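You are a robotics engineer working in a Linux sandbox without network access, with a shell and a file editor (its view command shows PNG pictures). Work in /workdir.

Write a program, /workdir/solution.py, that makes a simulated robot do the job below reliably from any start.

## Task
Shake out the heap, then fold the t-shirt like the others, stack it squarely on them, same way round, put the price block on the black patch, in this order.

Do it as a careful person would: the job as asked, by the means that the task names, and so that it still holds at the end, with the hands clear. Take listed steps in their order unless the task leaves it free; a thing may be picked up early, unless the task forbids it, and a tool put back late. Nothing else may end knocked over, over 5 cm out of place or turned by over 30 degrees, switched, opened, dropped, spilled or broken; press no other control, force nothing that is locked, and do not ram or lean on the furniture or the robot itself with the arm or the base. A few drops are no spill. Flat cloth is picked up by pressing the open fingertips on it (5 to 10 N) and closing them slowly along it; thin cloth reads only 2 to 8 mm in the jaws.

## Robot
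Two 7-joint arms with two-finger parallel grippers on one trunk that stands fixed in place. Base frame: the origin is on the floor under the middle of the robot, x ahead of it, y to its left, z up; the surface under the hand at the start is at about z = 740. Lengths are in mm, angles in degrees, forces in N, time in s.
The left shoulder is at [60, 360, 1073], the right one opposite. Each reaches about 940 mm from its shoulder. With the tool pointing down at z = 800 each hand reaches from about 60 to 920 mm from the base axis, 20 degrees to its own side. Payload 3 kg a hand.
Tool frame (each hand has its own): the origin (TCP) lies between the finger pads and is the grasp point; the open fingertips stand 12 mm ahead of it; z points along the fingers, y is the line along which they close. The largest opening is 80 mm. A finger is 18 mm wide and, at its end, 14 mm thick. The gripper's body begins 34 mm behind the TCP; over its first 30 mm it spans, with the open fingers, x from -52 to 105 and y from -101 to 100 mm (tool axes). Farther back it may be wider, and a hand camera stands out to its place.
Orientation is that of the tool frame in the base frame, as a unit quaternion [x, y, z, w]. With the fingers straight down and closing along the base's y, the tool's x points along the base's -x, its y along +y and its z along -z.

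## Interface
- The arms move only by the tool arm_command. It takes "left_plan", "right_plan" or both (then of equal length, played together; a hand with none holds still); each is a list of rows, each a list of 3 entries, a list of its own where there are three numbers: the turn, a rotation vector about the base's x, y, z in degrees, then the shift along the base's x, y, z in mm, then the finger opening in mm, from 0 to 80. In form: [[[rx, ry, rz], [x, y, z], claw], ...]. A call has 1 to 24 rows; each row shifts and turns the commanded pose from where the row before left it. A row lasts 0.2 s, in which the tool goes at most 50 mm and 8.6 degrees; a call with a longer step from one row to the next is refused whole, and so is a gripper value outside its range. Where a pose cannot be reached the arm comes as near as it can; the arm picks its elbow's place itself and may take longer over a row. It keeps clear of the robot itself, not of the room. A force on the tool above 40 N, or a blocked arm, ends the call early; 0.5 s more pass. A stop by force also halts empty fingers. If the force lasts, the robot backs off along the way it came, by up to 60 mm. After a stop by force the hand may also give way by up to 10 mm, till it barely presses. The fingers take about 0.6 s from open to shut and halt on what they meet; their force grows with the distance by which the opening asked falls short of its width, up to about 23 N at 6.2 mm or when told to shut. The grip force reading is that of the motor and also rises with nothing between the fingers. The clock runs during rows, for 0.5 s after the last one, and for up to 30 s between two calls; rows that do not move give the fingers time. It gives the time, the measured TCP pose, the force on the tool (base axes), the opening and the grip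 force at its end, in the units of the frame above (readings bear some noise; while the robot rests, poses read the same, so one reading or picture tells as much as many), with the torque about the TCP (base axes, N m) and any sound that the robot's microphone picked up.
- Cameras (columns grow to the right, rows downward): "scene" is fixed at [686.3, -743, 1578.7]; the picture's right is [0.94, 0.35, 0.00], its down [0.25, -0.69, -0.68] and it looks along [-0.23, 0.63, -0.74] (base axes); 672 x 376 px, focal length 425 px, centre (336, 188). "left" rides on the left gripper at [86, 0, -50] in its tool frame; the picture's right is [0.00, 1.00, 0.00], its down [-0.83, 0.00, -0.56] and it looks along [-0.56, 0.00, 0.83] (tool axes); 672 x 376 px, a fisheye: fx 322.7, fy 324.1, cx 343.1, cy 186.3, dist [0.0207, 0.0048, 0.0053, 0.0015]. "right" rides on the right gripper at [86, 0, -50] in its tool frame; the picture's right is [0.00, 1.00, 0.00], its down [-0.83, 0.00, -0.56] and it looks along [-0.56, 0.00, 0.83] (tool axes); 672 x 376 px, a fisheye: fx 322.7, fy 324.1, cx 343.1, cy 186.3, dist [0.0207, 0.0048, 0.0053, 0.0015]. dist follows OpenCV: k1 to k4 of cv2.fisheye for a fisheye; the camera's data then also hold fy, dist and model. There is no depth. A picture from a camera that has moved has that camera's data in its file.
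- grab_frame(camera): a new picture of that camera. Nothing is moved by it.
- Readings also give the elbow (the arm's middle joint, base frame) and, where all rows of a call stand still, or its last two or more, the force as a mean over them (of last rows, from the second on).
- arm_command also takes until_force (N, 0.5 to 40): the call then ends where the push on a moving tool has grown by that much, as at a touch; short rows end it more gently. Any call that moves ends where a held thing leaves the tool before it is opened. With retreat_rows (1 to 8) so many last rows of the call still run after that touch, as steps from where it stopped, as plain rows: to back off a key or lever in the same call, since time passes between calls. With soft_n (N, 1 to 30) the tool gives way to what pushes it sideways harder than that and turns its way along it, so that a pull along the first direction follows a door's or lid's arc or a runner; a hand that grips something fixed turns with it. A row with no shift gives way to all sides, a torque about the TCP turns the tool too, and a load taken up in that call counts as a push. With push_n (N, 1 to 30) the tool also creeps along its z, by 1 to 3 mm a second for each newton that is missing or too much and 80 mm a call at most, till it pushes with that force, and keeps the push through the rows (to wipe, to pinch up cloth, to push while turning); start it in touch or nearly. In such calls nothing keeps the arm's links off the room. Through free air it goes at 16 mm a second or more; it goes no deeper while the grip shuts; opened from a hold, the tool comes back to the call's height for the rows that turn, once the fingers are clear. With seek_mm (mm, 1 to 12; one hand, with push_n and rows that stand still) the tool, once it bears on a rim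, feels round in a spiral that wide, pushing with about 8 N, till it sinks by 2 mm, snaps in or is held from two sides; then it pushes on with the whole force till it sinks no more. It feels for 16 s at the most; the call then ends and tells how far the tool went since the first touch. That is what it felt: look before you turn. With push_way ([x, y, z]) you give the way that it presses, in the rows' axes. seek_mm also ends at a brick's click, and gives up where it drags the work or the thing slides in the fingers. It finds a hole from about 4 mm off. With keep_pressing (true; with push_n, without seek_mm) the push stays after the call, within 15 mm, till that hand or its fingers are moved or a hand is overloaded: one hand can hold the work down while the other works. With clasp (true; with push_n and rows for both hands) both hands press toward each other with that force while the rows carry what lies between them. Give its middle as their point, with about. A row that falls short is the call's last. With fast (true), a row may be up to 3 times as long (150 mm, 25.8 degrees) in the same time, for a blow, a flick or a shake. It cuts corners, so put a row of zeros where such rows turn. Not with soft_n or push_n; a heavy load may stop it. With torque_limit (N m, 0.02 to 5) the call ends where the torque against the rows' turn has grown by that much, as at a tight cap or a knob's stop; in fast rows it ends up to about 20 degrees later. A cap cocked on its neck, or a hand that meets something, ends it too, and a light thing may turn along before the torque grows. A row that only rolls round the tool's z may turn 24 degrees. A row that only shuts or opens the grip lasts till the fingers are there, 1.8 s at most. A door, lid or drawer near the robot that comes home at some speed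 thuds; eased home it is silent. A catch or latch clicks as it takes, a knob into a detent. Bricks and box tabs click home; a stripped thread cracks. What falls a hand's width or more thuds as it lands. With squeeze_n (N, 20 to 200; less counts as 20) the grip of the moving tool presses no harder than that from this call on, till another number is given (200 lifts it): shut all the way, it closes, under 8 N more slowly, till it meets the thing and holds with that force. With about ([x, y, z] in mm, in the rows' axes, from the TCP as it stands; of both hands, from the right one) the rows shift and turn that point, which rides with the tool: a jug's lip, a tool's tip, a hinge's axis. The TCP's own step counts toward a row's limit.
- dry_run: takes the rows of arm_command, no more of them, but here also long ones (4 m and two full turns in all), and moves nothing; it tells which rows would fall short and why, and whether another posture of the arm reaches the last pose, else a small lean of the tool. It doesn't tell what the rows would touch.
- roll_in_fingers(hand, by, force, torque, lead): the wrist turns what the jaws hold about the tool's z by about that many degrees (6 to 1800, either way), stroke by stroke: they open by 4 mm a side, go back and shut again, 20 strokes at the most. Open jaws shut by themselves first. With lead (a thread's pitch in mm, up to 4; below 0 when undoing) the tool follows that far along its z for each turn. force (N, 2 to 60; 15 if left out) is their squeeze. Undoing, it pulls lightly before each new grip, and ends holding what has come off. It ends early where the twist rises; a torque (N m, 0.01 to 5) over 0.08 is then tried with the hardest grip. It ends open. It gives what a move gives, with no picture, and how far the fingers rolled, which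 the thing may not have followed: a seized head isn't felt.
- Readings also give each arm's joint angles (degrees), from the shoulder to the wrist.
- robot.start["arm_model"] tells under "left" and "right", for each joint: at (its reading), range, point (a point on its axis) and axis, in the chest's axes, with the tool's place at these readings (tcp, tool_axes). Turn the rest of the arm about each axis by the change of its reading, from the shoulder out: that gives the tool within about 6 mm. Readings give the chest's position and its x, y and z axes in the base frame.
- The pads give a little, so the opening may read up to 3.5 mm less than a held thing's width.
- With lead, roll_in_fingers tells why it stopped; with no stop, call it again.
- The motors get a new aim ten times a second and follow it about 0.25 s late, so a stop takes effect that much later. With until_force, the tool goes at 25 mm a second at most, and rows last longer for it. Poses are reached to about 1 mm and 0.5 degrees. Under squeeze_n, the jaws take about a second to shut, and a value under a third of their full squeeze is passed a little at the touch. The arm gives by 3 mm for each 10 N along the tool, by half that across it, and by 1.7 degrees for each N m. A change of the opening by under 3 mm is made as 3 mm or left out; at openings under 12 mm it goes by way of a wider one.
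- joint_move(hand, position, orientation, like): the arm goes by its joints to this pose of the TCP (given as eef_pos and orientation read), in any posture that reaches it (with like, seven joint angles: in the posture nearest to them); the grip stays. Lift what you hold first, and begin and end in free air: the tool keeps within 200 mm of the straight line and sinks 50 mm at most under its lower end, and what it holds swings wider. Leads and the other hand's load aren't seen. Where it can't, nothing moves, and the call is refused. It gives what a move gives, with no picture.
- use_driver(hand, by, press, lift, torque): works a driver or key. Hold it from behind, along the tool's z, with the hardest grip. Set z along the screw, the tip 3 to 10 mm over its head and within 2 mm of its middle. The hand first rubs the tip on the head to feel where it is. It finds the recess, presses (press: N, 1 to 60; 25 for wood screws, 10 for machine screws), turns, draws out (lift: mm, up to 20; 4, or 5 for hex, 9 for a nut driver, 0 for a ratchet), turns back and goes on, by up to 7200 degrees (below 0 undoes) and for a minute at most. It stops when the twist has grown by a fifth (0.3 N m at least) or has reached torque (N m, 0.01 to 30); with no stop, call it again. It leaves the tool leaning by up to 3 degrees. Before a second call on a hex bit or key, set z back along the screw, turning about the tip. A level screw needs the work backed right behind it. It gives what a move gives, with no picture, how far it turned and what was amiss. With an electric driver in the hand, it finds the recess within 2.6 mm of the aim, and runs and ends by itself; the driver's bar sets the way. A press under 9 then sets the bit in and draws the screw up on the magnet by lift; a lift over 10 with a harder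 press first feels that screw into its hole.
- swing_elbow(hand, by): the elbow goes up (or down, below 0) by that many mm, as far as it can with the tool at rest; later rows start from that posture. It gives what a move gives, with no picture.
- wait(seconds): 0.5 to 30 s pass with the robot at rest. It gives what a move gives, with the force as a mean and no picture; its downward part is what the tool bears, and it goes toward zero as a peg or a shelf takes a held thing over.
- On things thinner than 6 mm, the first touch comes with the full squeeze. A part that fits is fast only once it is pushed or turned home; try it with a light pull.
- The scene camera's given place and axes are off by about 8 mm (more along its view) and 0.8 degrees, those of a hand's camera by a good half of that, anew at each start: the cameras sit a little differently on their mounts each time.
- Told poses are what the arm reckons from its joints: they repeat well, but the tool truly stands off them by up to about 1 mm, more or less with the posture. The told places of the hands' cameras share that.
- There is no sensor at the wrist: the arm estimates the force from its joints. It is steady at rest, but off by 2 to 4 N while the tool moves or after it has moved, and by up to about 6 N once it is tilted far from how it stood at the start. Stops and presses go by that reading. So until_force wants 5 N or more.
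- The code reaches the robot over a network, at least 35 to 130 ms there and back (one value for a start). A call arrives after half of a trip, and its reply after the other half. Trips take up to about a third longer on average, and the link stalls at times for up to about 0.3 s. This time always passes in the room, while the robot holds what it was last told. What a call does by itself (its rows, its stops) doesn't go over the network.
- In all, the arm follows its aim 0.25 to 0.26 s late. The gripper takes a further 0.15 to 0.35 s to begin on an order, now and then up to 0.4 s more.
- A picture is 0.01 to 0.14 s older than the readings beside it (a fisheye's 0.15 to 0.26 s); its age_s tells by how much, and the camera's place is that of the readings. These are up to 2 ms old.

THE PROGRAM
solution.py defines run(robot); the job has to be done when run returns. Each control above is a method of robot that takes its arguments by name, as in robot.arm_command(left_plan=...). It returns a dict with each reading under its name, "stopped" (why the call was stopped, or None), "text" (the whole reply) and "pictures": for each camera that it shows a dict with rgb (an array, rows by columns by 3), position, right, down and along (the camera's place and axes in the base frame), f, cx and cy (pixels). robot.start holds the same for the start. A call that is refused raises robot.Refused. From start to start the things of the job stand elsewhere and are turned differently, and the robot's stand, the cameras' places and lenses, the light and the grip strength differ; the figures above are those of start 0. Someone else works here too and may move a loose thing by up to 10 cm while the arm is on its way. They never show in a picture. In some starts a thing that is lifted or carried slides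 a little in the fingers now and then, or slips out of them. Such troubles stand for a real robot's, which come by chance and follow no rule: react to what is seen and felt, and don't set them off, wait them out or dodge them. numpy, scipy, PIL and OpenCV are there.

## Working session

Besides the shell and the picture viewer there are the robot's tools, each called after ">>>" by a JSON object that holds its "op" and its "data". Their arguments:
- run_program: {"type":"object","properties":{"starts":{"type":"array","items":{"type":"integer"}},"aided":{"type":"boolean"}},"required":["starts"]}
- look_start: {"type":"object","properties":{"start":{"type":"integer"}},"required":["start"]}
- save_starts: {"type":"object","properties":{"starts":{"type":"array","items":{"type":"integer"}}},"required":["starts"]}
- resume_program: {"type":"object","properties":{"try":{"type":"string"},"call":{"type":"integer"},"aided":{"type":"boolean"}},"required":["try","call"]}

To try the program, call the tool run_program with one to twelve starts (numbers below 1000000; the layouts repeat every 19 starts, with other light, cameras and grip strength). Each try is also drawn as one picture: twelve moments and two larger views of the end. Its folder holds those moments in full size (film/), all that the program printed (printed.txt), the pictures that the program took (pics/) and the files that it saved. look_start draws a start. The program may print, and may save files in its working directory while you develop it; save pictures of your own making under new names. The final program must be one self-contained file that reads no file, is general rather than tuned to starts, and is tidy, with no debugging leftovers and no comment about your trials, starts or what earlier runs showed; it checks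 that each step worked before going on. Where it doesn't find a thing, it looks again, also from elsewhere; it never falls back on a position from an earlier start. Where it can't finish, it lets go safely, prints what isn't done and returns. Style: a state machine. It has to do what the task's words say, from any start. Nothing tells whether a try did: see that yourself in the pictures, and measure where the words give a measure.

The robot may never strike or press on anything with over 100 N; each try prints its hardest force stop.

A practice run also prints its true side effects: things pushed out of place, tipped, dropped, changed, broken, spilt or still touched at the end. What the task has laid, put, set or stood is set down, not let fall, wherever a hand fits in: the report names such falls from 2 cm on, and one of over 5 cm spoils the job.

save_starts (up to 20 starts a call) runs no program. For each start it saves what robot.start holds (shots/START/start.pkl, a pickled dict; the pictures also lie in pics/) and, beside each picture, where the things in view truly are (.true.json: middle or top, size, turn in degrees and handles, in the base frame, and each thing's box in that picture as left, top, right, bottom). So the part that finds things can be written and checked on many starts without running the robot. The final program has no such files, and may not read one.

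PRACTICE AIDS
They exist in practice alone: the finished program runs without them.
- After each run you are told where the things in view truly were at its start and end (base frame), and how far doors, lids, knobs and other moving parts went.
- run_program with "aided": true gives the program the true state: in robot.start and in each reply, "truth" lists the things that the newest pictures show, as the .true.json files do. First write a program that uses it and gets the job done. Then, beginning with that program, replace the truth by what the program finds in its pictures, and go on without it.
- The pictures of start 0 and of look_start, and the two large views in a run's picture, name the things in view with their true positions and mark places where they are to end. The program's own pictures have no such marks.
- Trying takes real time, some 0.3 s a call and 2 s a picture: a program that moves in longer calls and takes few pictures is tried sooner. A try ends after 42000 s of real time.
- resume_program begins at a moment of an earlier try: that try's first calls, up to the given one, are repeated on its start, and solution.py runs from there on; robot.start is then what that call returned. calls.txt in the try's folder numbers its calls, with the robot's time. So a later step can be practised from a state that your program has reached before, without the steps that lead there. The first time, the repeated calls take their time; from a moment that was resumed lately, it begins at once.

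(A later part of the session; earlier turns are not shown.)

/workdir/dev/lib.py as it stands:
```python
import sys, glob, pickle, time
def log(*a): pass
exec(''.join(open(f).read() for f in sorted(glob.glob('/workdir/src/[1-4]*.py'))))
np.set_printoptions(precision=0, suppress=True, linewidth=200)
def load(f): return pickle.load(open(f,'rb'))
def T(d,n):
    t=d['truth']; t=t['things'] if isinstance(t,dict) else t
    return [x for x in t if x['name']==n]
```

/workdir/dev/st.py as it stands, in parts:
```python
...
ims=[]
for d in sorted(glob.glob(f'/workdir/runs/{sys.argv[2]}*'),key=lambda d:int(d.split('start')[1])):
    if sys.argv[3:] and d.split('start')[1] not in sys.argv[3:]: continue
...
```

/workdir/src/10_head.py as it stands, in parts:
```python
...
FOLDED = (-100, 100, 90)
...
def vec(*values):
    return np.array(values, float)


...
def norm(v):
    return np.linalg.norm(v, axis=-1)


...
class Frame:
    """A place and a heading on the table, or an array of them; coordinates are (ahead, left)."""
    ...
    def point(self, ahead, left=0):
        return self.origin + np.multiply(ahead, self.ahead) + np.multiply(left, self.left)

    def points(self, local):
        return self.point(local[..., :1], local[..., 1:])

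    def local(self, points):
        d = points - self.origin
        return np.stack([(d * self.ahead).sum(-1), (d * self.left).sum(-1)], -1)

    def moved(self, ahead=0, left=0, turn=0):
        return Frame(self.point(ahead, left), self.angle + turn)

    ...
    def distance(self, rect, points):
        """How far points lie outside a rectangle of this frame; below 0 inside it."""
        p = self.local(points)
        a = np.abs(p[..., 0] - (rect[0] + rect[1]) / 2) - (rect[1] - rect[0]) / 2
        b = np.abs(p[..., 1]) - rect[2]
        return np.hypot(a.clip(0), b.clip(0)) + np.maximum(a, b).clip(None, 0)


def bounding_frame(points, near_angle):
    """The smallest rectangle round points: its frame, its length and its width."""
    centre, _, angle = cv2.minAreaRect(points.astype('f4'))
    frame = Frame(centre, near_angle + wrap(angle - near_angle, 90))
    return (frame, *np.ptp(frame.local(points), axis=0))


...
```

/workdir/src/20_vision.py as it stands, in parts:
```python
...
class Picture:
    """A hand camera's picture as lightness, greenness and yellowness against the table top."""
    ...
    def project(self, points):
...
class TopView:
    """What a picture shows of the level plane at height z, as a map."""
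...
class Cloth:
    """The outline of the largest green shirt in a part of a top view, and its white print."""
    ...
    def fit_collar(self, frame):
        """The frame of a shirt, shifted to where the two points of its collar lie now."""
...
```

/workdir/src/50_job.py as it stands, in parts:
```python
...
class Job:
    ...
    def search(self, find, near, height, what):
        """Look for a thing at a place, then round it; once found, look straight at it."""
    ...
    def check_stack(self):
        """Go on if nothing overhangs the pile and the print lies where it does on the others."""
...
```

```bash
cd /workdir && python3 dev/st.py /tmp/s48.png 048 && python3 dev/st.py /tmp/s47.png 047 && python3 dev/sk.py 047 048
```

```text
047_start96 strip -29: rect 3.9 fold 4.1 axis 1.8 hands 3.6 | neck from hands [162.  -9.] in rect [ 82. -10.] -> on pile [90. 19.]  len 189 half 76
047_start98 strip -29: rect 0.9 fold -0.3 axis 3.9 hands -0.1 | neck from hands [157.   1.] in rect [82. -2.] -> on pile [79. 21.]  len 184 half 78
047_start100 strip -26: rect -1.2 fold 0.3 axis -0.8 hands -0.6 | neck from hands [165.   5.] in rect [86.  4.] -> on pile [89. -4.]  len 190 half 77
047_start101 strip -7: rect 3.4 fold 1.2 axis 2.7 hands 1.7 | neck from hands [169.   2.] in rect [86. -5.] -> on pile [92.  4.]  len 191 half 78
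047_start103 strip -26: rect 4.4 fold 3.0 axis 3.3 hands 3.7 | neck from hands [166.  -0.] in rect [85. -3.] -> on pile [86. -7.]  len 199 half 83
047_start105 strip -26: rect -1.5 fold -1.9 axis 0.1 hands -2.7 | neck from hands [176.   1.] in rect [91. -3.] -> on pile [102.   7.]  len 201 half 80
047_start106 strip -1: rect 1.0 fold 1.6 axis -0.9 hands 0.6 | neck from hands [171.  -3.] in rect [88. -3.] -> on pile [98.  6.]  len 190 half 78
047_start107 strip 2: rect -1.5 fold -1.1 axis -1.7 hands -0.7 | neck from hands [167.   5.] in rect [89.  7.] -> on pile [100.  -9.]  len 186 half 74
047_start108 strip 0: rect 0.0 fold 0.3 axis -0.2 hands 0.8 | neck from hands [163.   1.] in rect [86.  2.] -> on pile [88.  9.]  len 182 half 75
047_start109 strip -2: rect 0.2 fold 1.8 axis -0.2 hands 1.8 | neck from hands [165.   2.] in rect [87.  6.] -> on pile [88.  0.]  len 190 half 75
047_start110 strip -21: rect -2.2 fold -1.2 axis 1.6 hands -1.3 | neck from hands [168.  -5.] in rect [86. -3.] -> on pile [100.  -5.]  len 190 half 78
047_start111 strip 23: rect 0.8 fold 0.6 axis -0.9 hands 0.5 | neck from hands [175.   7.] in rect [91.  7.] -> on pile [96. -5.]  len 196 half 78
048_start112 strip -20: rect 2.6 fold 2.0 axis 1.7 hands 2.1 | neck from hands [165.  -5.] in rect [85. -7.] -> on pile [96. 11.]  len 191 half 75
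048_start113 strip -32: rect -0.9 fold -0.8 axis 3.5 hands -1.1 | neck from hands [154.  23.] in rect [79. 22.] -> on pile [93.  3.]  len 186 half 78
048_start114 strip -7: rect 2.2 fold 3.4 axis 2.7 hands 3.5 | neck from hands [169.   1.] in rect [89.  4.] -> on pile [84. -4.]  len 195 half 79
048_start115 strip -27: rect 0.3 fold 1.0 axis 1.5 hands 1.7 | neck from hands [169.  -8.] in rect [88. -4.] -> on pile [88. 18.]  len 191 half 74
048_start116 strip 1: rect -0.9 fold 1.3 axis 0.1 hands 0.6 | neck from hands [163.  -5.] in rect [85. -0.] -> on pile [92.  5.]  len 186 half 75
048_start117 strip -30: rect 1.3 fold 1.1 axis 3.2 hands 0.7 | neck from hands [167.   2.] in rect [85.  0.] -> on pile [94.  1.]  len 195 half 82
048_start118 strip -24: rect 0.3 fold 1.7 axis 2.3 hands 1.6 | neck from hands [176.   2.] in rect [91.  5.] -> on pile [100.  -6.]  len 198 half 78
048_start119 strip -24: rect -1.5 fold 1.8 axis 1.9 hands 0.1 | neck from hands [168.  -6.] in rect [86. -1.] -> on pile [95. 13.]  len 201 half 85
048_start120 strip -5: rect 1.7 fold 1.4 axis 3.3 hands 1.7 | neck from hands [164.   6.] in rect [86.  4.] -> on pile [ 89. -22.]  len 185 half 77
048_start121 strip 0: rect -0.3 fold -0.9 axis -2.1 hands -0.3 | neck from hands [165.   1.] in rect [86. -0.] -> on pile [89.  7.]  len 188 half 76
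048_start122 strip -25: rect 0.8 fold 0.0 axis 0.1 hands -1.1 | neck from hands [170.   1.] in rect [86. -5.] -> on pile [ 94. -11.]  len 197 half 79
048_start123 strip -31: rect -0.5 fold 0.7 axis 1.5 hands 0.7 | neck from hands [176.  -1.] in rect [92.  2.] -> on pile [94. -3.]  len 204 half 81
```

View /tmp/s48.png

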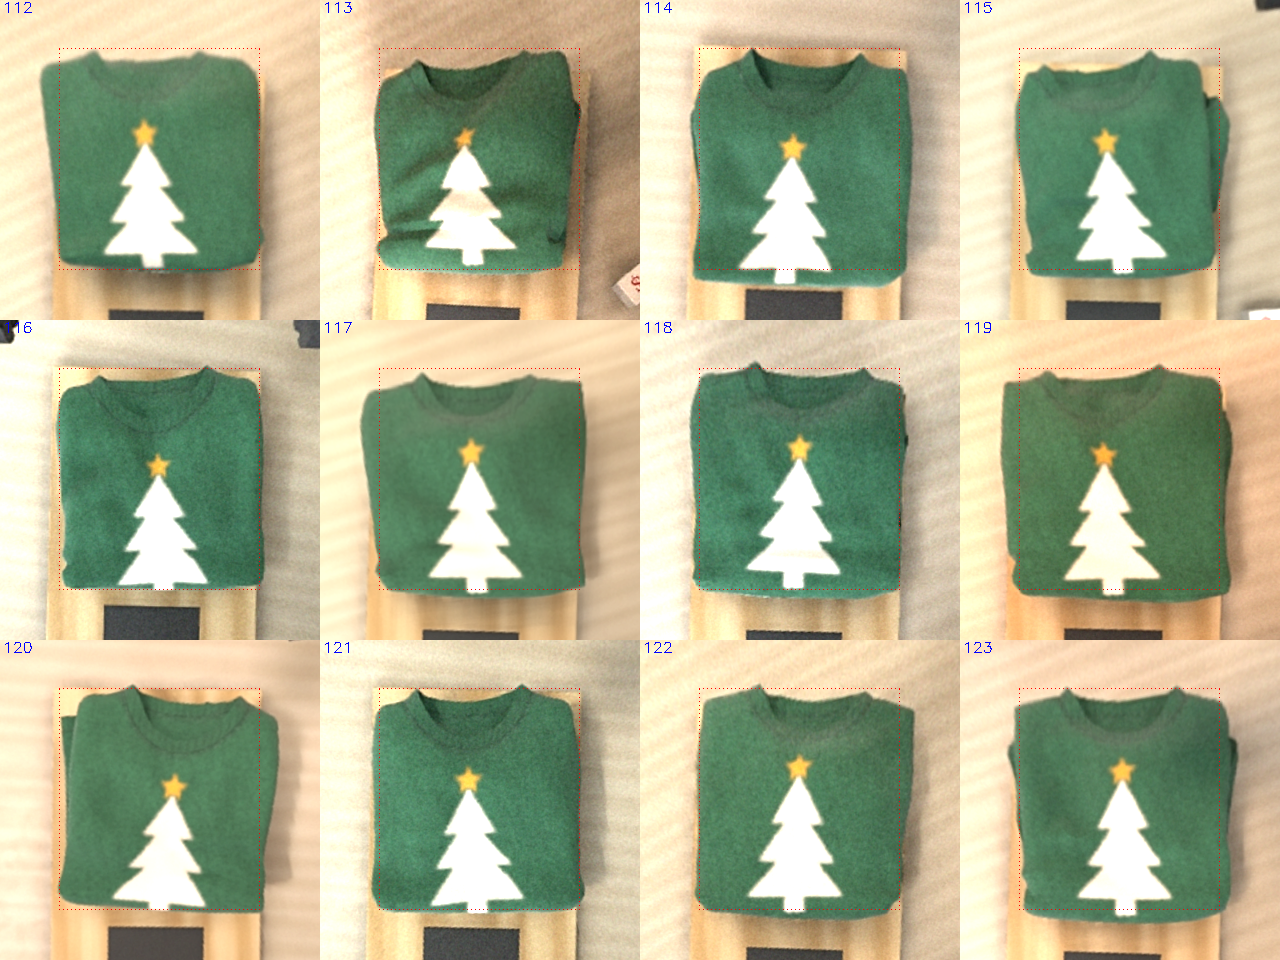

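```bash
cd /workdir && cat dev/lib.py && cat > dev/ck.py <<'EOF'
#!/usr/bin/env python3
"""ck.py RUN... : collar seen on packet and on stack against truth"""
exec(open('/workdir/dev/lib.py').read())
import re
for run in sys.argv[1:]:
  for d in sorted(glob.glob(f'/workdir/runs/{run}*'),key=lambda d:int(d.split('start')[1])):
    L=open(d+'/log.txt').read(); i=L.rfind('== stack')
    if i<0 or '== check_stack' not in L[i:]: continue
    m=re.findall(r'(?:STRAIGHT|STRIP) \[ *(-?\d+)\. +(-?\d+)\.\] (\S+)',L[:i])[-1]; S=Frame(vec(*m[:2]),float(m[2]))
    tags=re.findall(r'pic (\S+_stack) right',L[i:]); D=load(f'{d}/v_{tags[1]}.pkl'); P=Picture(D['pic'],D['mount'])
    view=TopView(P,S.point(-95),756); c=Cloth(view,norm(view.xy-S.point(-95))<150)
    K,l,w=bounding_frame(c.points,S.angle); t=T(D,'green t-shirt')[0]
    col=K.local(c.fit_collar(K.moved(195-l/2)).point(-195)); neck=K.local(np.array(t['neck'][:2]))
    a,b=K.local(c.points).T; end=b[a>a.max()-50]; mid=(end.max()+end.min())/2
    m=re.search(r'PILE \[ *(-?\d+)\. +(-?\d+)\.\] (\S+)',L[i:]); Pi=Frame(vec(m[1],m[2]),float(m[3]))
    E=load(sorted(glob.glob(d+'/v_*check_stack.pkl'))[-1]); fin=Pi.local(np.array(T(E,'green t-shirt')[0]['neck'][:2]))
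    v=TopView(Picture(E['pic'],E['mount']),Pi.origin,805,220); s=Cloth(v,Pi.distance(FOLDED,v.xy)<60); pts=Pi.local(s.points)
    col2=Pi.local(s.fit_collar(Pi.moved(pts[:,0].max()-195,0,180)).point(-195)); pr=Pi.local(v.xy[s.print]); 
    R,ll,ww=bounding_frame(s.points,Pi.angle)
    print(d[-8:],f'packet: collar {col[1]:5.1f} neck {neck[1]:5.1f} foldmid {mid:4.1f} | stack: collar {col2} neck {fin} print {pr.mean(0)} ext {pts.min(0)} {pts.max(0)} rect {R.angle-Pi.angle:.1f} {ll:.0f}x{ww:.0f} fill {s.area/ll/ww:.2f}')
EOF
python3 dev/ck.py 047 048
```

```text
import sys, glob, pickle, time
def log(*a): pass
exec(''.join(open(f).read() for f in sorted(glob.glob('/workdir/src/[1-4]*.py'))))
np.set_printoptions(precision=0, suppress=True, linewidth=200)
def load(f): return pickle.load(open(f,'rb'))
def T(d,n):
    t=d['truth']; t=t['things'] if isinstance(t,dict) else t
    return [x for x in t if x['name']==n]
_start96 packet: collar   3.9 neck  10.2 foldmid  0.7 | stack: collar [85.  0.] neck [90. 19.] print [-53.   4.] ext [-100.  -88.] [ 93. 101.] rect 4.8 191x184 fill 0.92
_start98 packet: collar  -2.1 neck   1.6 foldmid  0.0 | stack: collar [75.  3.] neck [79. 21.] print [-68.   7.] ext [-110.  -90.] [ 83. 107.] rect 4.8 189x188 fill 0.91
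start100 packet: collar  -1.4 neck  -4.0 foldmid  2.6 | stack: collar [91. -9.] neck [89. -4.] print [-56.   4.] ext [-102.  -97.] [ 93. 100.] rect -0.4 194x197 fill 0.89
start101 packet: collar   4.5 neck   5.0 foldmid  1.4 | stack: collar [95.  4.] neck [92.  4.] print [-60.  11.] ext [-105.  -96.] [ 97. 101.] rect -0.4 202x196 fill 0.90
start103 packet: collar   0.9 neck   3.4 foldmid  0.0 | stack: collar [84.  6.] neck [86. -7.] print [-61.   2.] ext [-113. -103.] [ 90. 101.] rect -1.9 200x205 fill 0.89
start105 packet: collar  -5.7 neck   3.3 foldmid  0.0 | stack: collar [96. -6.] neck [102.   7.] print [-44.  -1.] ext [-106.  -99.] [100.  97.] rect 3.1 204x194 fill 0.90
start106 packet: collar   2.0 neck   3.3 foldmid -0.0 | stack: collar [97.  7.] neck [98.  6.] print [-52.   1.] ext [-97. -99.] [100.  95.] rect 1.6 196x194 fill 0.92
start107 packet: collar  -7.0 neck  -6.5 foldmid  0.0 | stack: collar [97. -5.] neck [100.  -9.] print [-50.  -4.] ext [-99. -94.] [100.  85.] rect -1.9 197x180 fill 0.93
start108 packet: collar  -2.5 neck  -2.0 foldmid  0.0 | stack: collar [88.  4.] neck [88.  9.] print [-57.   7.] ext [-99. -84.] [92. 87.] rect 2.8 191x170 fill 0.92
start109 packet: collar  -6.9 neck  -6.5 foldmid -0.0 | stack: collar [93. -2.] neck [88.  0.] print [-63.   7.] ext [-105.  -90.] [95. 96.] rect -1.2 199x185 fill 0.93
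start110 packet: collar  -0.5 neck   3.1 foldmid -0.0 | stack: collar [95. -1.] neck [100.  -5.] print [-49.   2.] ext [-104.  -96.] [100.  91.] rect -3.7 205x179 fill 0.90
start111 packet: collar  -7.3 neck  -6.8 foldmid  0.0 | stack: collar [100.  -5.] neck [96. -5.] print [-54.  -2.] ext [-104.  -93.] [101.  98.] rect 0.0 204x191 fill 0.92
start112 packet: collar   3.4 neck   7.3 foldmid  0.4 | stack: collar [88. -2.] neck [96. 11.] print [-52.   9.] ext [-102.  -92.] [ 91. 104.] rect 2.2 196x191 fill 0.90
start113 packet: collar -23.5 neck -21.9 foldmid  0.2 | stack: collar [87. -5.] neck [93.  3.] print [-49.  10.] ext [-103.  -89.] [93. 92.] rect 1.6 194x181 fill 0.88
start114 packet: collar  -2.3 neck  -3.9 foldmid -0.0 | stack: collar [92. -6.] neck [84. -4.] print [-61.   9.] ext [-112. -100.] [94. 94.] rect -2.1 204x195 fill 0.92
start115 packet: collar  -3.1 neck   4.2 foldmid -0.0 | stack: collar [82.  3.] neck [88. 18.] print [-57.   3.] ext [-106.  -96.] [92. 92.] rect 5.0 197x188 fill 0.85
start116 packet: collar  -0.2 neck   0.5 foldmid  0.0 | stack: collar [92.  1.] neck [92.  5.] print [-57.  -2.] ext [-97. -93.] [98. 90.] rect 2.7 195x182 fill 0.91
start117 packet: collar  -6.0 neck  -0.1 foldmid  0.0 | stack: collar [ 85. -14.] neck [94.  1.] print [-54.   4.] ext [-107.  -94.] [ 88. 104.] rect -0.4 195x198 fill 0.91
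start118 packet: collar -10.8 neck  -5.2 foldmid -0.0 | stack: collar [93.  7.] neck [100.  -6.] print [-48.   4.] ext [-107.  -95.] [100.  96.] rect -2.8 205x192 fill 0.91
start119 packet: collar  -4.3 neck   1.1 foldmid -0.0 | stack: collar [88. -7.] neck [95. 13.] print [-56.  10.] ext [-111.  -99.] [ 96. 104.] rect -0.6 207x203 fill 0.90
start120 packet: collar  11.2 neck  -4.1 foldmid  1.2 | stack: collar [89. -6.] neck [ 89. -22.] print [-59.  -5.] ext [-100. -104.] [98. 88.] rect -3.6 193x193 fill 0.90
start121 packet: collar   3.0 neck   0.5 foldmid  0.0 | stack: collar [96.  9.] neck [89.  7.] print [-56.   5.] ext [-100.  -92.] [99. 94.] rect 1.2 199x186 fill 0.92
start122 packet: collar   0.2 neck   4.9 foldmid  0.4 | stack: collar [88. -3.] neck [ 94. -11.] print [-51.   3.] ext [-108. -101.] [97. 92.] rect -4.3 201x190 fill 0.93
start123 packet: collar  -7.0 neck  -1.5 foldmid  0.0 | stack: collar [93. -3.] neck [94. -3.] print [-54.  -5.] ext [-111. -104.] [95. 97.] rect 1.1 205x201 fill 0.88
```

```bash
cd /workdir && cat > dev/pk.py <<'EOF'
#!/usr/bin/env python3
"""pk.py out RUN : the packet before stacking, in its own frame"""
exec(open('/workdir/dev/lib.py').read())
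import re
ims=[]
for d in sorted(glob.glob(f'/workdir/runs/{sys.argv[2]}*'),key=lambda d:int(d.split('start')[1])):
    L=open(d+'/log.txt').read(); i=L.rfind('== stack')
    if i<0 or '== check_stack' not in L[i:]: continue
    m=re.findall(r'(?:STRAIGHT|STRIP) \[ *(-?\d+)\. +(-?\d+)\.\] (\S+)',L[:i])[-1]; S=Frame(vec(*m[:2]),float(m[2]))
    tags=re.findall(r'pic (\S+_stack) right',L[i:]); D=load(f'{d}/v_{tags[1]}.pkl'); P=Picture(D['pic'],D['mount'])
    view=TopView(P,S.point(-95),756); c=Cloth(view,norm(view.xy-S.point(-95))<150)
    F,l,w=bounding_frame(c.points,S.angle); g=(np.arange(300)[::-1]-150)*.85
    xy=F.points(np.dstack(np.meshgrid(g,g,indexing='ij'))); u,v=P.project(np.dstack([xy,np.full(xy.shape[:2],756)]))
    im=cv2.remap(np.ascontiguousarray(D['pic']['rgb'][...,::-1]),u,v,cv2.INTER_CUBIC); im=np.clip(im*(200/np.percentile(im,85))*1.5,0,255).astype('u1')
    n=F.local(np.array(T(D,'green t-shirt')[0]['neck'][:2])); cv2.circle(im,(int(149-n[1]/.85),int(149-n[0]/.85)),3,(0,0,255),-1); im[::4,149]=(0,0,255)
    cv2.putText(im,d.split('start')[1],(2,12),0,.5,(255,0,0)); ims.append(im)
n=min(4,len(ims))
while len(ims)%n: ims.append(np.zeros_like(ims[0]))
cv2.imwrite(sys.argv[1],np.vstack([np.hstack(ims[i:i+n]) for i in range(0,len(ims),n)]))
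EOF
python3 dev/pk.py /tmp/p48.png 048; grep -n "" runs/048_start113/log.txt | sed -n '/== stack/,/== check_stack/p' | cut -c1-260
```

```text
165:== stack (after call 196)
166:#198 [1087s 256] stack/see_pile/look |l [510,675,940] Fz-0.4 w79.4 q[-29,10,-6,126,2,43,-1] Ey435 |r [607,81,1060] Fz-1.2 w80.0 q[34,35,7,68,-4,84,2] Ey-211
167:#199 pic 37_stack right 783.0 0.27 [[429, 412, 745], [393, 383, 744], [449, 330, 759], [447, 333, 746], [399, 399, 742]]
168:PILE [677. 134.] 14.9
169:#201 [1089s 258] stack/see_packet/see_cloth/look |l [511,675,940] Fz0.3 w79.4 q[-29,10,-6,126,2,43,-1] Ey435 |r [425,282,1035] Fz-0.2 w80.0 q[52,41,14,64,-10,79,4] Ey-137
170:#202 pic 38_stack right 783.0 0.27 [[429, 412, 745], [393, 383, 744], [449, 330, 759], [447, 333, 746], [399, 399, 742]]
171:PACKET [477. 375.] -32 187 185 fill 0.86
172:#204 [1093s 263] stack/pinch_far_edge/pinch |l [596,420,888] Fz1.4 w39.5 q[-27,20,20,121,0,51,-130] Ey418 |r [486,248,888] Fz-0.2 w40.1 q[44,48,14,75,-7,59,0] Ey-144
173:#206 [1095s 265] stack/pinch_far_edge/pinch |l [583,401,867] Fz2.0 w39.5 q[-46,25,40,124,-12,48,-120] Ey460 |r [500,268,866] Fz0.0 w40.1 q[46,55,13,65,-7,61,0] Ey-128
174:#207 pic 39_stack right 783.0 0.27 [[429, 412, 745], [393, 383, 744], [449, 330, 759], [447, 333, 746], [399, 399, 742]]
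175:#209 [1199s 273] stack/pinch_far_edge/pinch |l [583,401,759] Fz3.6 w8.0 q[-39,39,32,121,-22,38,-116] Ey488 |r [499,270,760] Fz5.0 w6.5 q[47,66,12,61,-8,53,-1] Ey-113
176:#211 [1289s 279] stack |l [635,287,1023] Fz0.8 w7.2 q[-68,12,75,126,-7,39,-76] Ey410 |r [645,135,1021] Fz0.6 w6.1 q[30,35,13,80,-9,51,-48] Ey-219
177:#213 [1333s 282] stack |l [772,243,1014] Fz1.0 w7.0 q[-28,28,39,107,-43,23,-36] Ey410 |r [814,85,1011] Fz-1.2 w5.1 q[25,54,10,55,-14,40,-68] Ey-218
178:#214 pic 40_stack scene 1025.0 0.11 [[765, 205, 859], [797, 108, 851], [806, 102, 894], [820, 138, 903], [801, 164, 829]]
179:#216 [1419s 286] stack |l [587,194,817] Fz6.6 w7.0 q[-20,30,30,132,-54,9,-19] Ey398 |r [627,38,816] Fz2.5 w5.1 q[22,41,13,104,-14,22,-62] Ey-242
180:#217 pic 41_stack scene 827.0 0.27 [[724, 196, 798], [754, 93, 798], [721, 77, 808], [706, 112, 821], [766, 161, 794]]
181:#219 [1494s 289] stack/release |l [570,190,891] Fz0.3 w19.9 q[-47,27,61,133,-26,30,-42] Ey443 |r [612,34,892] Fz-2.0 w20.1 q[16,35,20,99,-7,46,-67] Ey-263
182:== check_stack (after call 219)
```

View /tmp/p48.png

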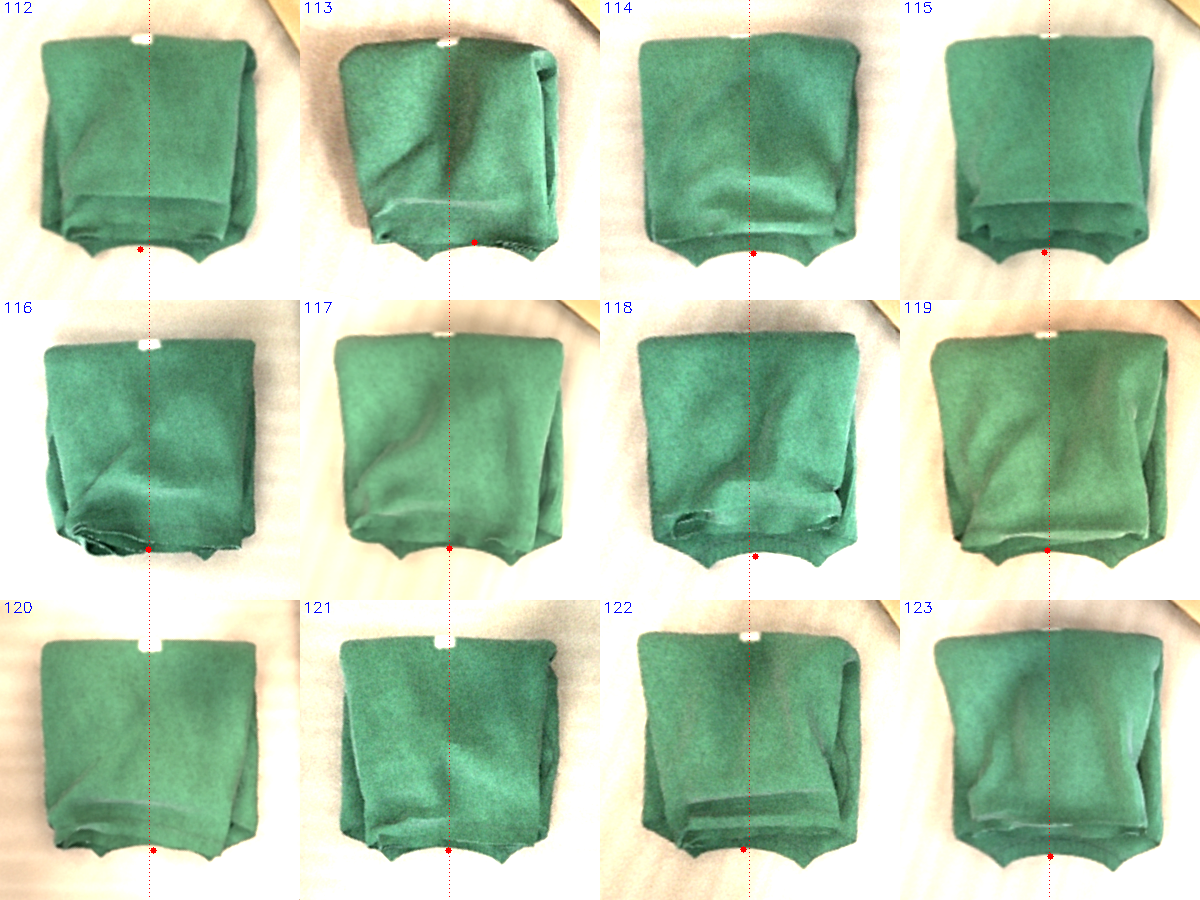

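```bash
cd /workdir && grep -n "" runs/048_start113/log.txt | sed -n '/== check_strip/,/== stack/p' | cut -c1-230; cat dev/steps.py | head -30
```

```text
111:== check_strip (after call 135)
112:STRAIGHT [557. 315.] -31.6 158 [(-150, 77, -79), (-95, 79, -74), (-40, 80, -81), (15, 85, -85), (70, 81, -86), (125, 78, -85), (180, 66, -81)] 184 collar 10 hem 158
113:== fold_half (after call 135)
114:#137 [868s 178] fold_half/pinch_far_edge/pinch |l [733,279,866] Fz2.2 w36.1 q[-11,44,20,85,-2,63,-116] Ey386 |r [665,164,866] Fz1.2 w36.5 q[29,55,16,70,-5,44,-19] Ey-193
115:#138 pic 28_fold_half right 780.0 0.52 [[697, 246, 751], [689, 202, 752], [443, 333, 763], [443, 334, 750], [393, 399, 742]]
116:#140 [926s 186] fold_half/pinch_far_edge/pinch |l [735,279,758] Fz4.5 w4.2 q[-10,56,18,82,-5,55,-116] Ey386 |r [667,164,758] Fz2.3 w6.7 q[30,68,14,64,-6,37,-20] Ey-179
117:#142 [971s 191] fold_half/turn_over |l [464,450,771] Fz3.2 w4.2 q[-48,23,31,148,42,17,-182] Ey473 |r [394,336,772] Fz-0.1 w6.3 q[70,60,-5,74,-27,38,30] Ey-66
118:#144 [1035s 198] fold_half/turn_over/release |l [440,465,841] Fz2.6 w20.1 q[-29,7,11,149,14,37,-152] Ey403 |r [370,351,841] Fz-1.8 w20.3 q[58,51,10,81,-17,35,18] Ey-100
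119:== check_packet (after call 144)
120:#146 [1039s 204] check_packet/see_packet/see_cloth/look |l [510,674,942] Fz1.9 w79.4 q[-29,10,-6,126,2,44,-1] Ey434 |r [426,275,1036] Fz0.5 w80.0 q[51,40,14,66,-9,79,4] Ey-143
121:#147 pic 29_check_packet right 783.0 0.27 [[429, 412, 745], [393, 383, 744], [449, 330, 759], [447, 333, 746], [399, 399, 742]]
122:PACKET [476. 371.] -33 186 183 fill 0.86
123:#149 [1042s 208] check_packet/see_board/search/look |l [511,676,940] Fz0.6 w79.4 q[-29,10,-6,126,1,43,-1] Ey434 |r [738,-160,1055] Fz-1.9 w80.0 q[17,40,-1,59,0,91,0] Ey-283
124:#150 pic 30_check_packet right 783.0 0.27 [[429, 412, 745], [393, 383, 744], [449, 330, 759], [447, 333, 746], [399, 399, 742]]
125:#152 [1044s 209] check_packet/see_block/search/look |l [510,674,940] Fz-0.1 w79.4 q[-29,10,-6,127,2,43,-1] Ey434 |r [648,-52,938] Fz0.7 w80.0 q[26,46,3,66,-2,93,1] Ey-233
126:#153 pic 31_check_packet right 783.0 0.27 [[429, 412, 745], [393, 383, 744], [449, 330, 759], [447, 333, 746], [399, 399, 742]]
127:== fetch_board (after call 153)
128:#155 [1046s 211] fetch_board/see_board/search/look |l [511,676,940] Fz0.0 w79.4 q[-29,11,-6,126,2,44,-1] Ey435 |r [731,-156,1055] Fz1.1 w80.0 q[17,38,0,63,0,90,0] Ey-284
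129:#156 pic 32_fetch_board right 783.0 0.27 [[429, 412, 745], [393, 383, 744], [449, 330, 759], [447, 333, 746], [399, 399, 742]]
130:BOARD [ 761. -164.] 39.8 -107 362 42
131:SLIDE [ 761. -164.] 40 -> [ 815. -120.] 40 push
132:#158 [1051s 217] fetch_board/slide_board/push_board |l [510,676,940] Fz1.5 w79.4 q[-29,10,-6,126,1,43,-1] Ey434 |r [764,-161,758] Fz1.7 w80.0 q[15,58,1,76,-1,46,-23] Ey-278
133:#160 [1053s 219] fetch_board/slide_board/push_board |r [756,-169,882] Fz0.6 w80.0 q[14,43,1,83,-1,54,-24] Ey-290
134:== fetch_board (after call 160)
135:#162 [1054s 220] fetch_board/see_board/search/look |l [510,676,940] Fz1.4 w79.4 q[-29,10,-6,126,1,43,-1] Ey434 |r [747,-128,1064] Fz-1.6 w80.0 q[19,39,-1,62,1,84,0] Ey-274
136:#163 pic 33_fetch_board right 783.0 0.27 [[429, 412, 745], [393, 383, 744], [449, 330, 759], [447, 333, 746], [399, 399, 742]]
137:BOARD [ 808. -123.] 38.2 -165 360 55
138:SLIDE [ 808. -123.] 38 -> [719.  24.] 23 drag
139:#165 [1058s 225] fetch_board/slide_board/drag_board |l [510,675,940] Fz1.1 w79.4 q[-29,10,-6,126,2,44,-1] Ey435 |r [803,-139,766] Fz5.9 w65.9 q[16,67,2,58,-2,56,-21] Ey-271
140:#167 [1059s 226] fetch_board/slide_board/drag_board |r [803,-139,766] Fz15.6 w65.9 q[16,67,2,57,-2,56,-21] Ey-271
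141:#169 [1062s 228] fetch_board/slide_board/drag_board |r [712,10,766] Fz19.9 w65.4 q[30,60,0,70,0,49,7] Ey-205
142:#171 [1063s 230] fetch_board/slide_board/drag_board |r [689,5,874] Fz-3.5 w65.9 q[30,45,0,81,0,55,7] Ey-220
143:== fetch_board (after call 171)
144:#173 [1064s 232] fetch_board/see_board/search/look |l [510,675,940] Fz0.2 w79.4 q[-29,10,-6,126,1,43,-1] Ey434 |r [678,-5,1061] Fz2.1 w80.0 q[28,37,2,65,-1,85,1] Ey-235
145:#174 pic 34_fetch_board right 783.0 0.27 [[429, 412, 745], [393, 383, 744], [449, 330, 759], [447, 333, 746], [399, 399, 742]]
146:BOARD [722.  17.] 23.2 -127 189 46
147:SLIDE [722.  17.] 23 -> [658. 199.] 9 drag
148:#176 [1068s 236] fetch_board/slide_board/drag_board |l [510,676,940] Fz1.2 w79.4 q[-29,10,-6,126,2,43,-1] Ey434 |r [712,4,766] Fz6.5 w65.9 q[28,60,1,71,-1,50,7] Ey-209
149:#178 [1069s 237] fetch_board/slide_board/drag_board |r [712,4,766] Fz14.9 w65.9 q[28,60,1,71,-1,49,7] Ey-209
150:#180 [1073s 240] fetch_board/slide_board/drag_board |r [649,188,767] Fz19.8 w65.9 q[46,71,-4,52,-2,50,37] Ey-131
151:#182 [1074s 241] fetch_board/slide_board/drag_board |r [625,186,875] Fz0.4 w65.9 q[47,54,-3,67,-2,53,37] Ey-142
152:== fetch_board (after call 182)
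153:#184 [1075s 243] fetch_board/see_board/search/look |l [510,675,940] Fz0.9 w79.4 q[-29,10,-6,126,2,44,-1] Ey435 |r [609,126,1066] Fz0.2 w80.0 q[39,40,4,61,-3,83,1] Ey-189
154:#185 pic 35_fetch_board right 783.0 0.27 [[429, 412, 745], [393, 383, 744], [449, 330, 759], [447, 333, 746], [399, 399, 742]]
155:BOARD [665. 187.] 6.0 -112 55 94
156:SLIDE [665. 187.] 6 -> [510. 100.] 12 drag
157:#187 [1079s 247] fetch_board/slide_board/drag_board |l [510,676,940] Fz0.6 w79.4 q[-29,10,-6,126,2,44,-1] Ey435 |r [649,194,768] Fz4.1 w65.9 q[46,70,-4,53,-5,48,42] Ey-128
158:#189 [1080s 249] fetch_board/slide_board/drag_board |r [650,196,768] Fz11.9 w66.1 q[46,71,-4,52,-5,49,42] Ey-128
159:#191 [1083s 251] fetch_board/slide_board/drag_board |r [502,107,766] Fz23.7 w65.5 q[45,43,2,105,-3,32,37] Ey-165
160:#193 [1085s 253] fetch_board/slide_board/drag_board |r [473,96,873] Fz0.3 w65.9 q[44,27,4,112,-2,42,37] Ey-206
161:== fetch_board (after call 193)
162:#195 [1086s 254] fetch_board/see_board/search/look |l [510,676,940] Fz0.4 w79.4 q[-29,10,-6,126,1,43,-1] Ey434 |r [537,98,1045] Fz-0.3 w80.0 q[38,36,8,68,-4,95,2] Ey-194
163:#196 pic 36_fetch_board right 783.0 0.27 [[429, 412, 745], [393, 383, 744], [449, 330, 759], [447, 333, 746], [399, 399, 742]]
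164:BOARD [516. 101.] 12.5 13 28 34
165:== stack (after call 196)
#!/usr/bin/env python3
"""steps.py out RUN starts... : the folding steps in the frame of the spread shirt"""
exec(open('/workdir/dev/lib.py').read())
import re
rows=[]; N=int(sys.argv[2])
for s in sys.argv[4:]:
    d=f'/workdir/runs/{sys.argv[3]}_start{s}'; F=None; ims=[]; last=None; on=False
    def add(tag):
        D=load(f'{d}/v_{tag}.pkl'); p=D['pic']; P=Picture(p,D.get('mount',np.zeros(6))); g=(np.arange(266)[::-1]-133)*1.7
        xy=F.points(np.dstack(np.meshgrid(g,g,indexing='ij'))); u,v=P.project(np.dstack([xy,np.full(xy.shape[:2],748)]))
        im=cv2.remap(np.ascontiguousarray(p['rgb'][...,::-1]),u,v,cv2.INTER_CUBIC); im=np.clip(im*(190/np.percentile(im,85))*1.25,0,255).astype('u1')
        for t in (-90,0,90): im[::4,int(132-t/1.7)]=(0,0,255)
        cv2.putText(im,f'{s} {tag}',(2,10),0,.38,(255,0,0)); ims.append(im)
    for l in open(d+'/log.txt'):
        m=re.match(r'#\d+ pic (\S+)',l)
        if m: last=m[1]
        m=re.match(r'SPREAD \[ *(-?\d+)\. +(-?\d+)\.\] (\S+)',l)
        if m and not on: F=Frame((float(m[1]),float(m[2])),float(m[3])); sp=last
        if l.startswith('== fold_') and not on: on=True; add(sp)
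        if on and l.startswith(('PACKET','SIDES')) and len(ims)<N:
            add(last)
            if l.startswith('PACKET'): break
    while len(ims)<N: ims.append(np.zeros_like(ims[0]))
    rows+=ims
while len(rows)%6: rows.append(np.zeros_like(rows[0]))
cv2.imwrite(sys.argv[1],np.vstack([np.hstack(rows[i:i+6]) for i in range(0,len(rows),6)]))
```

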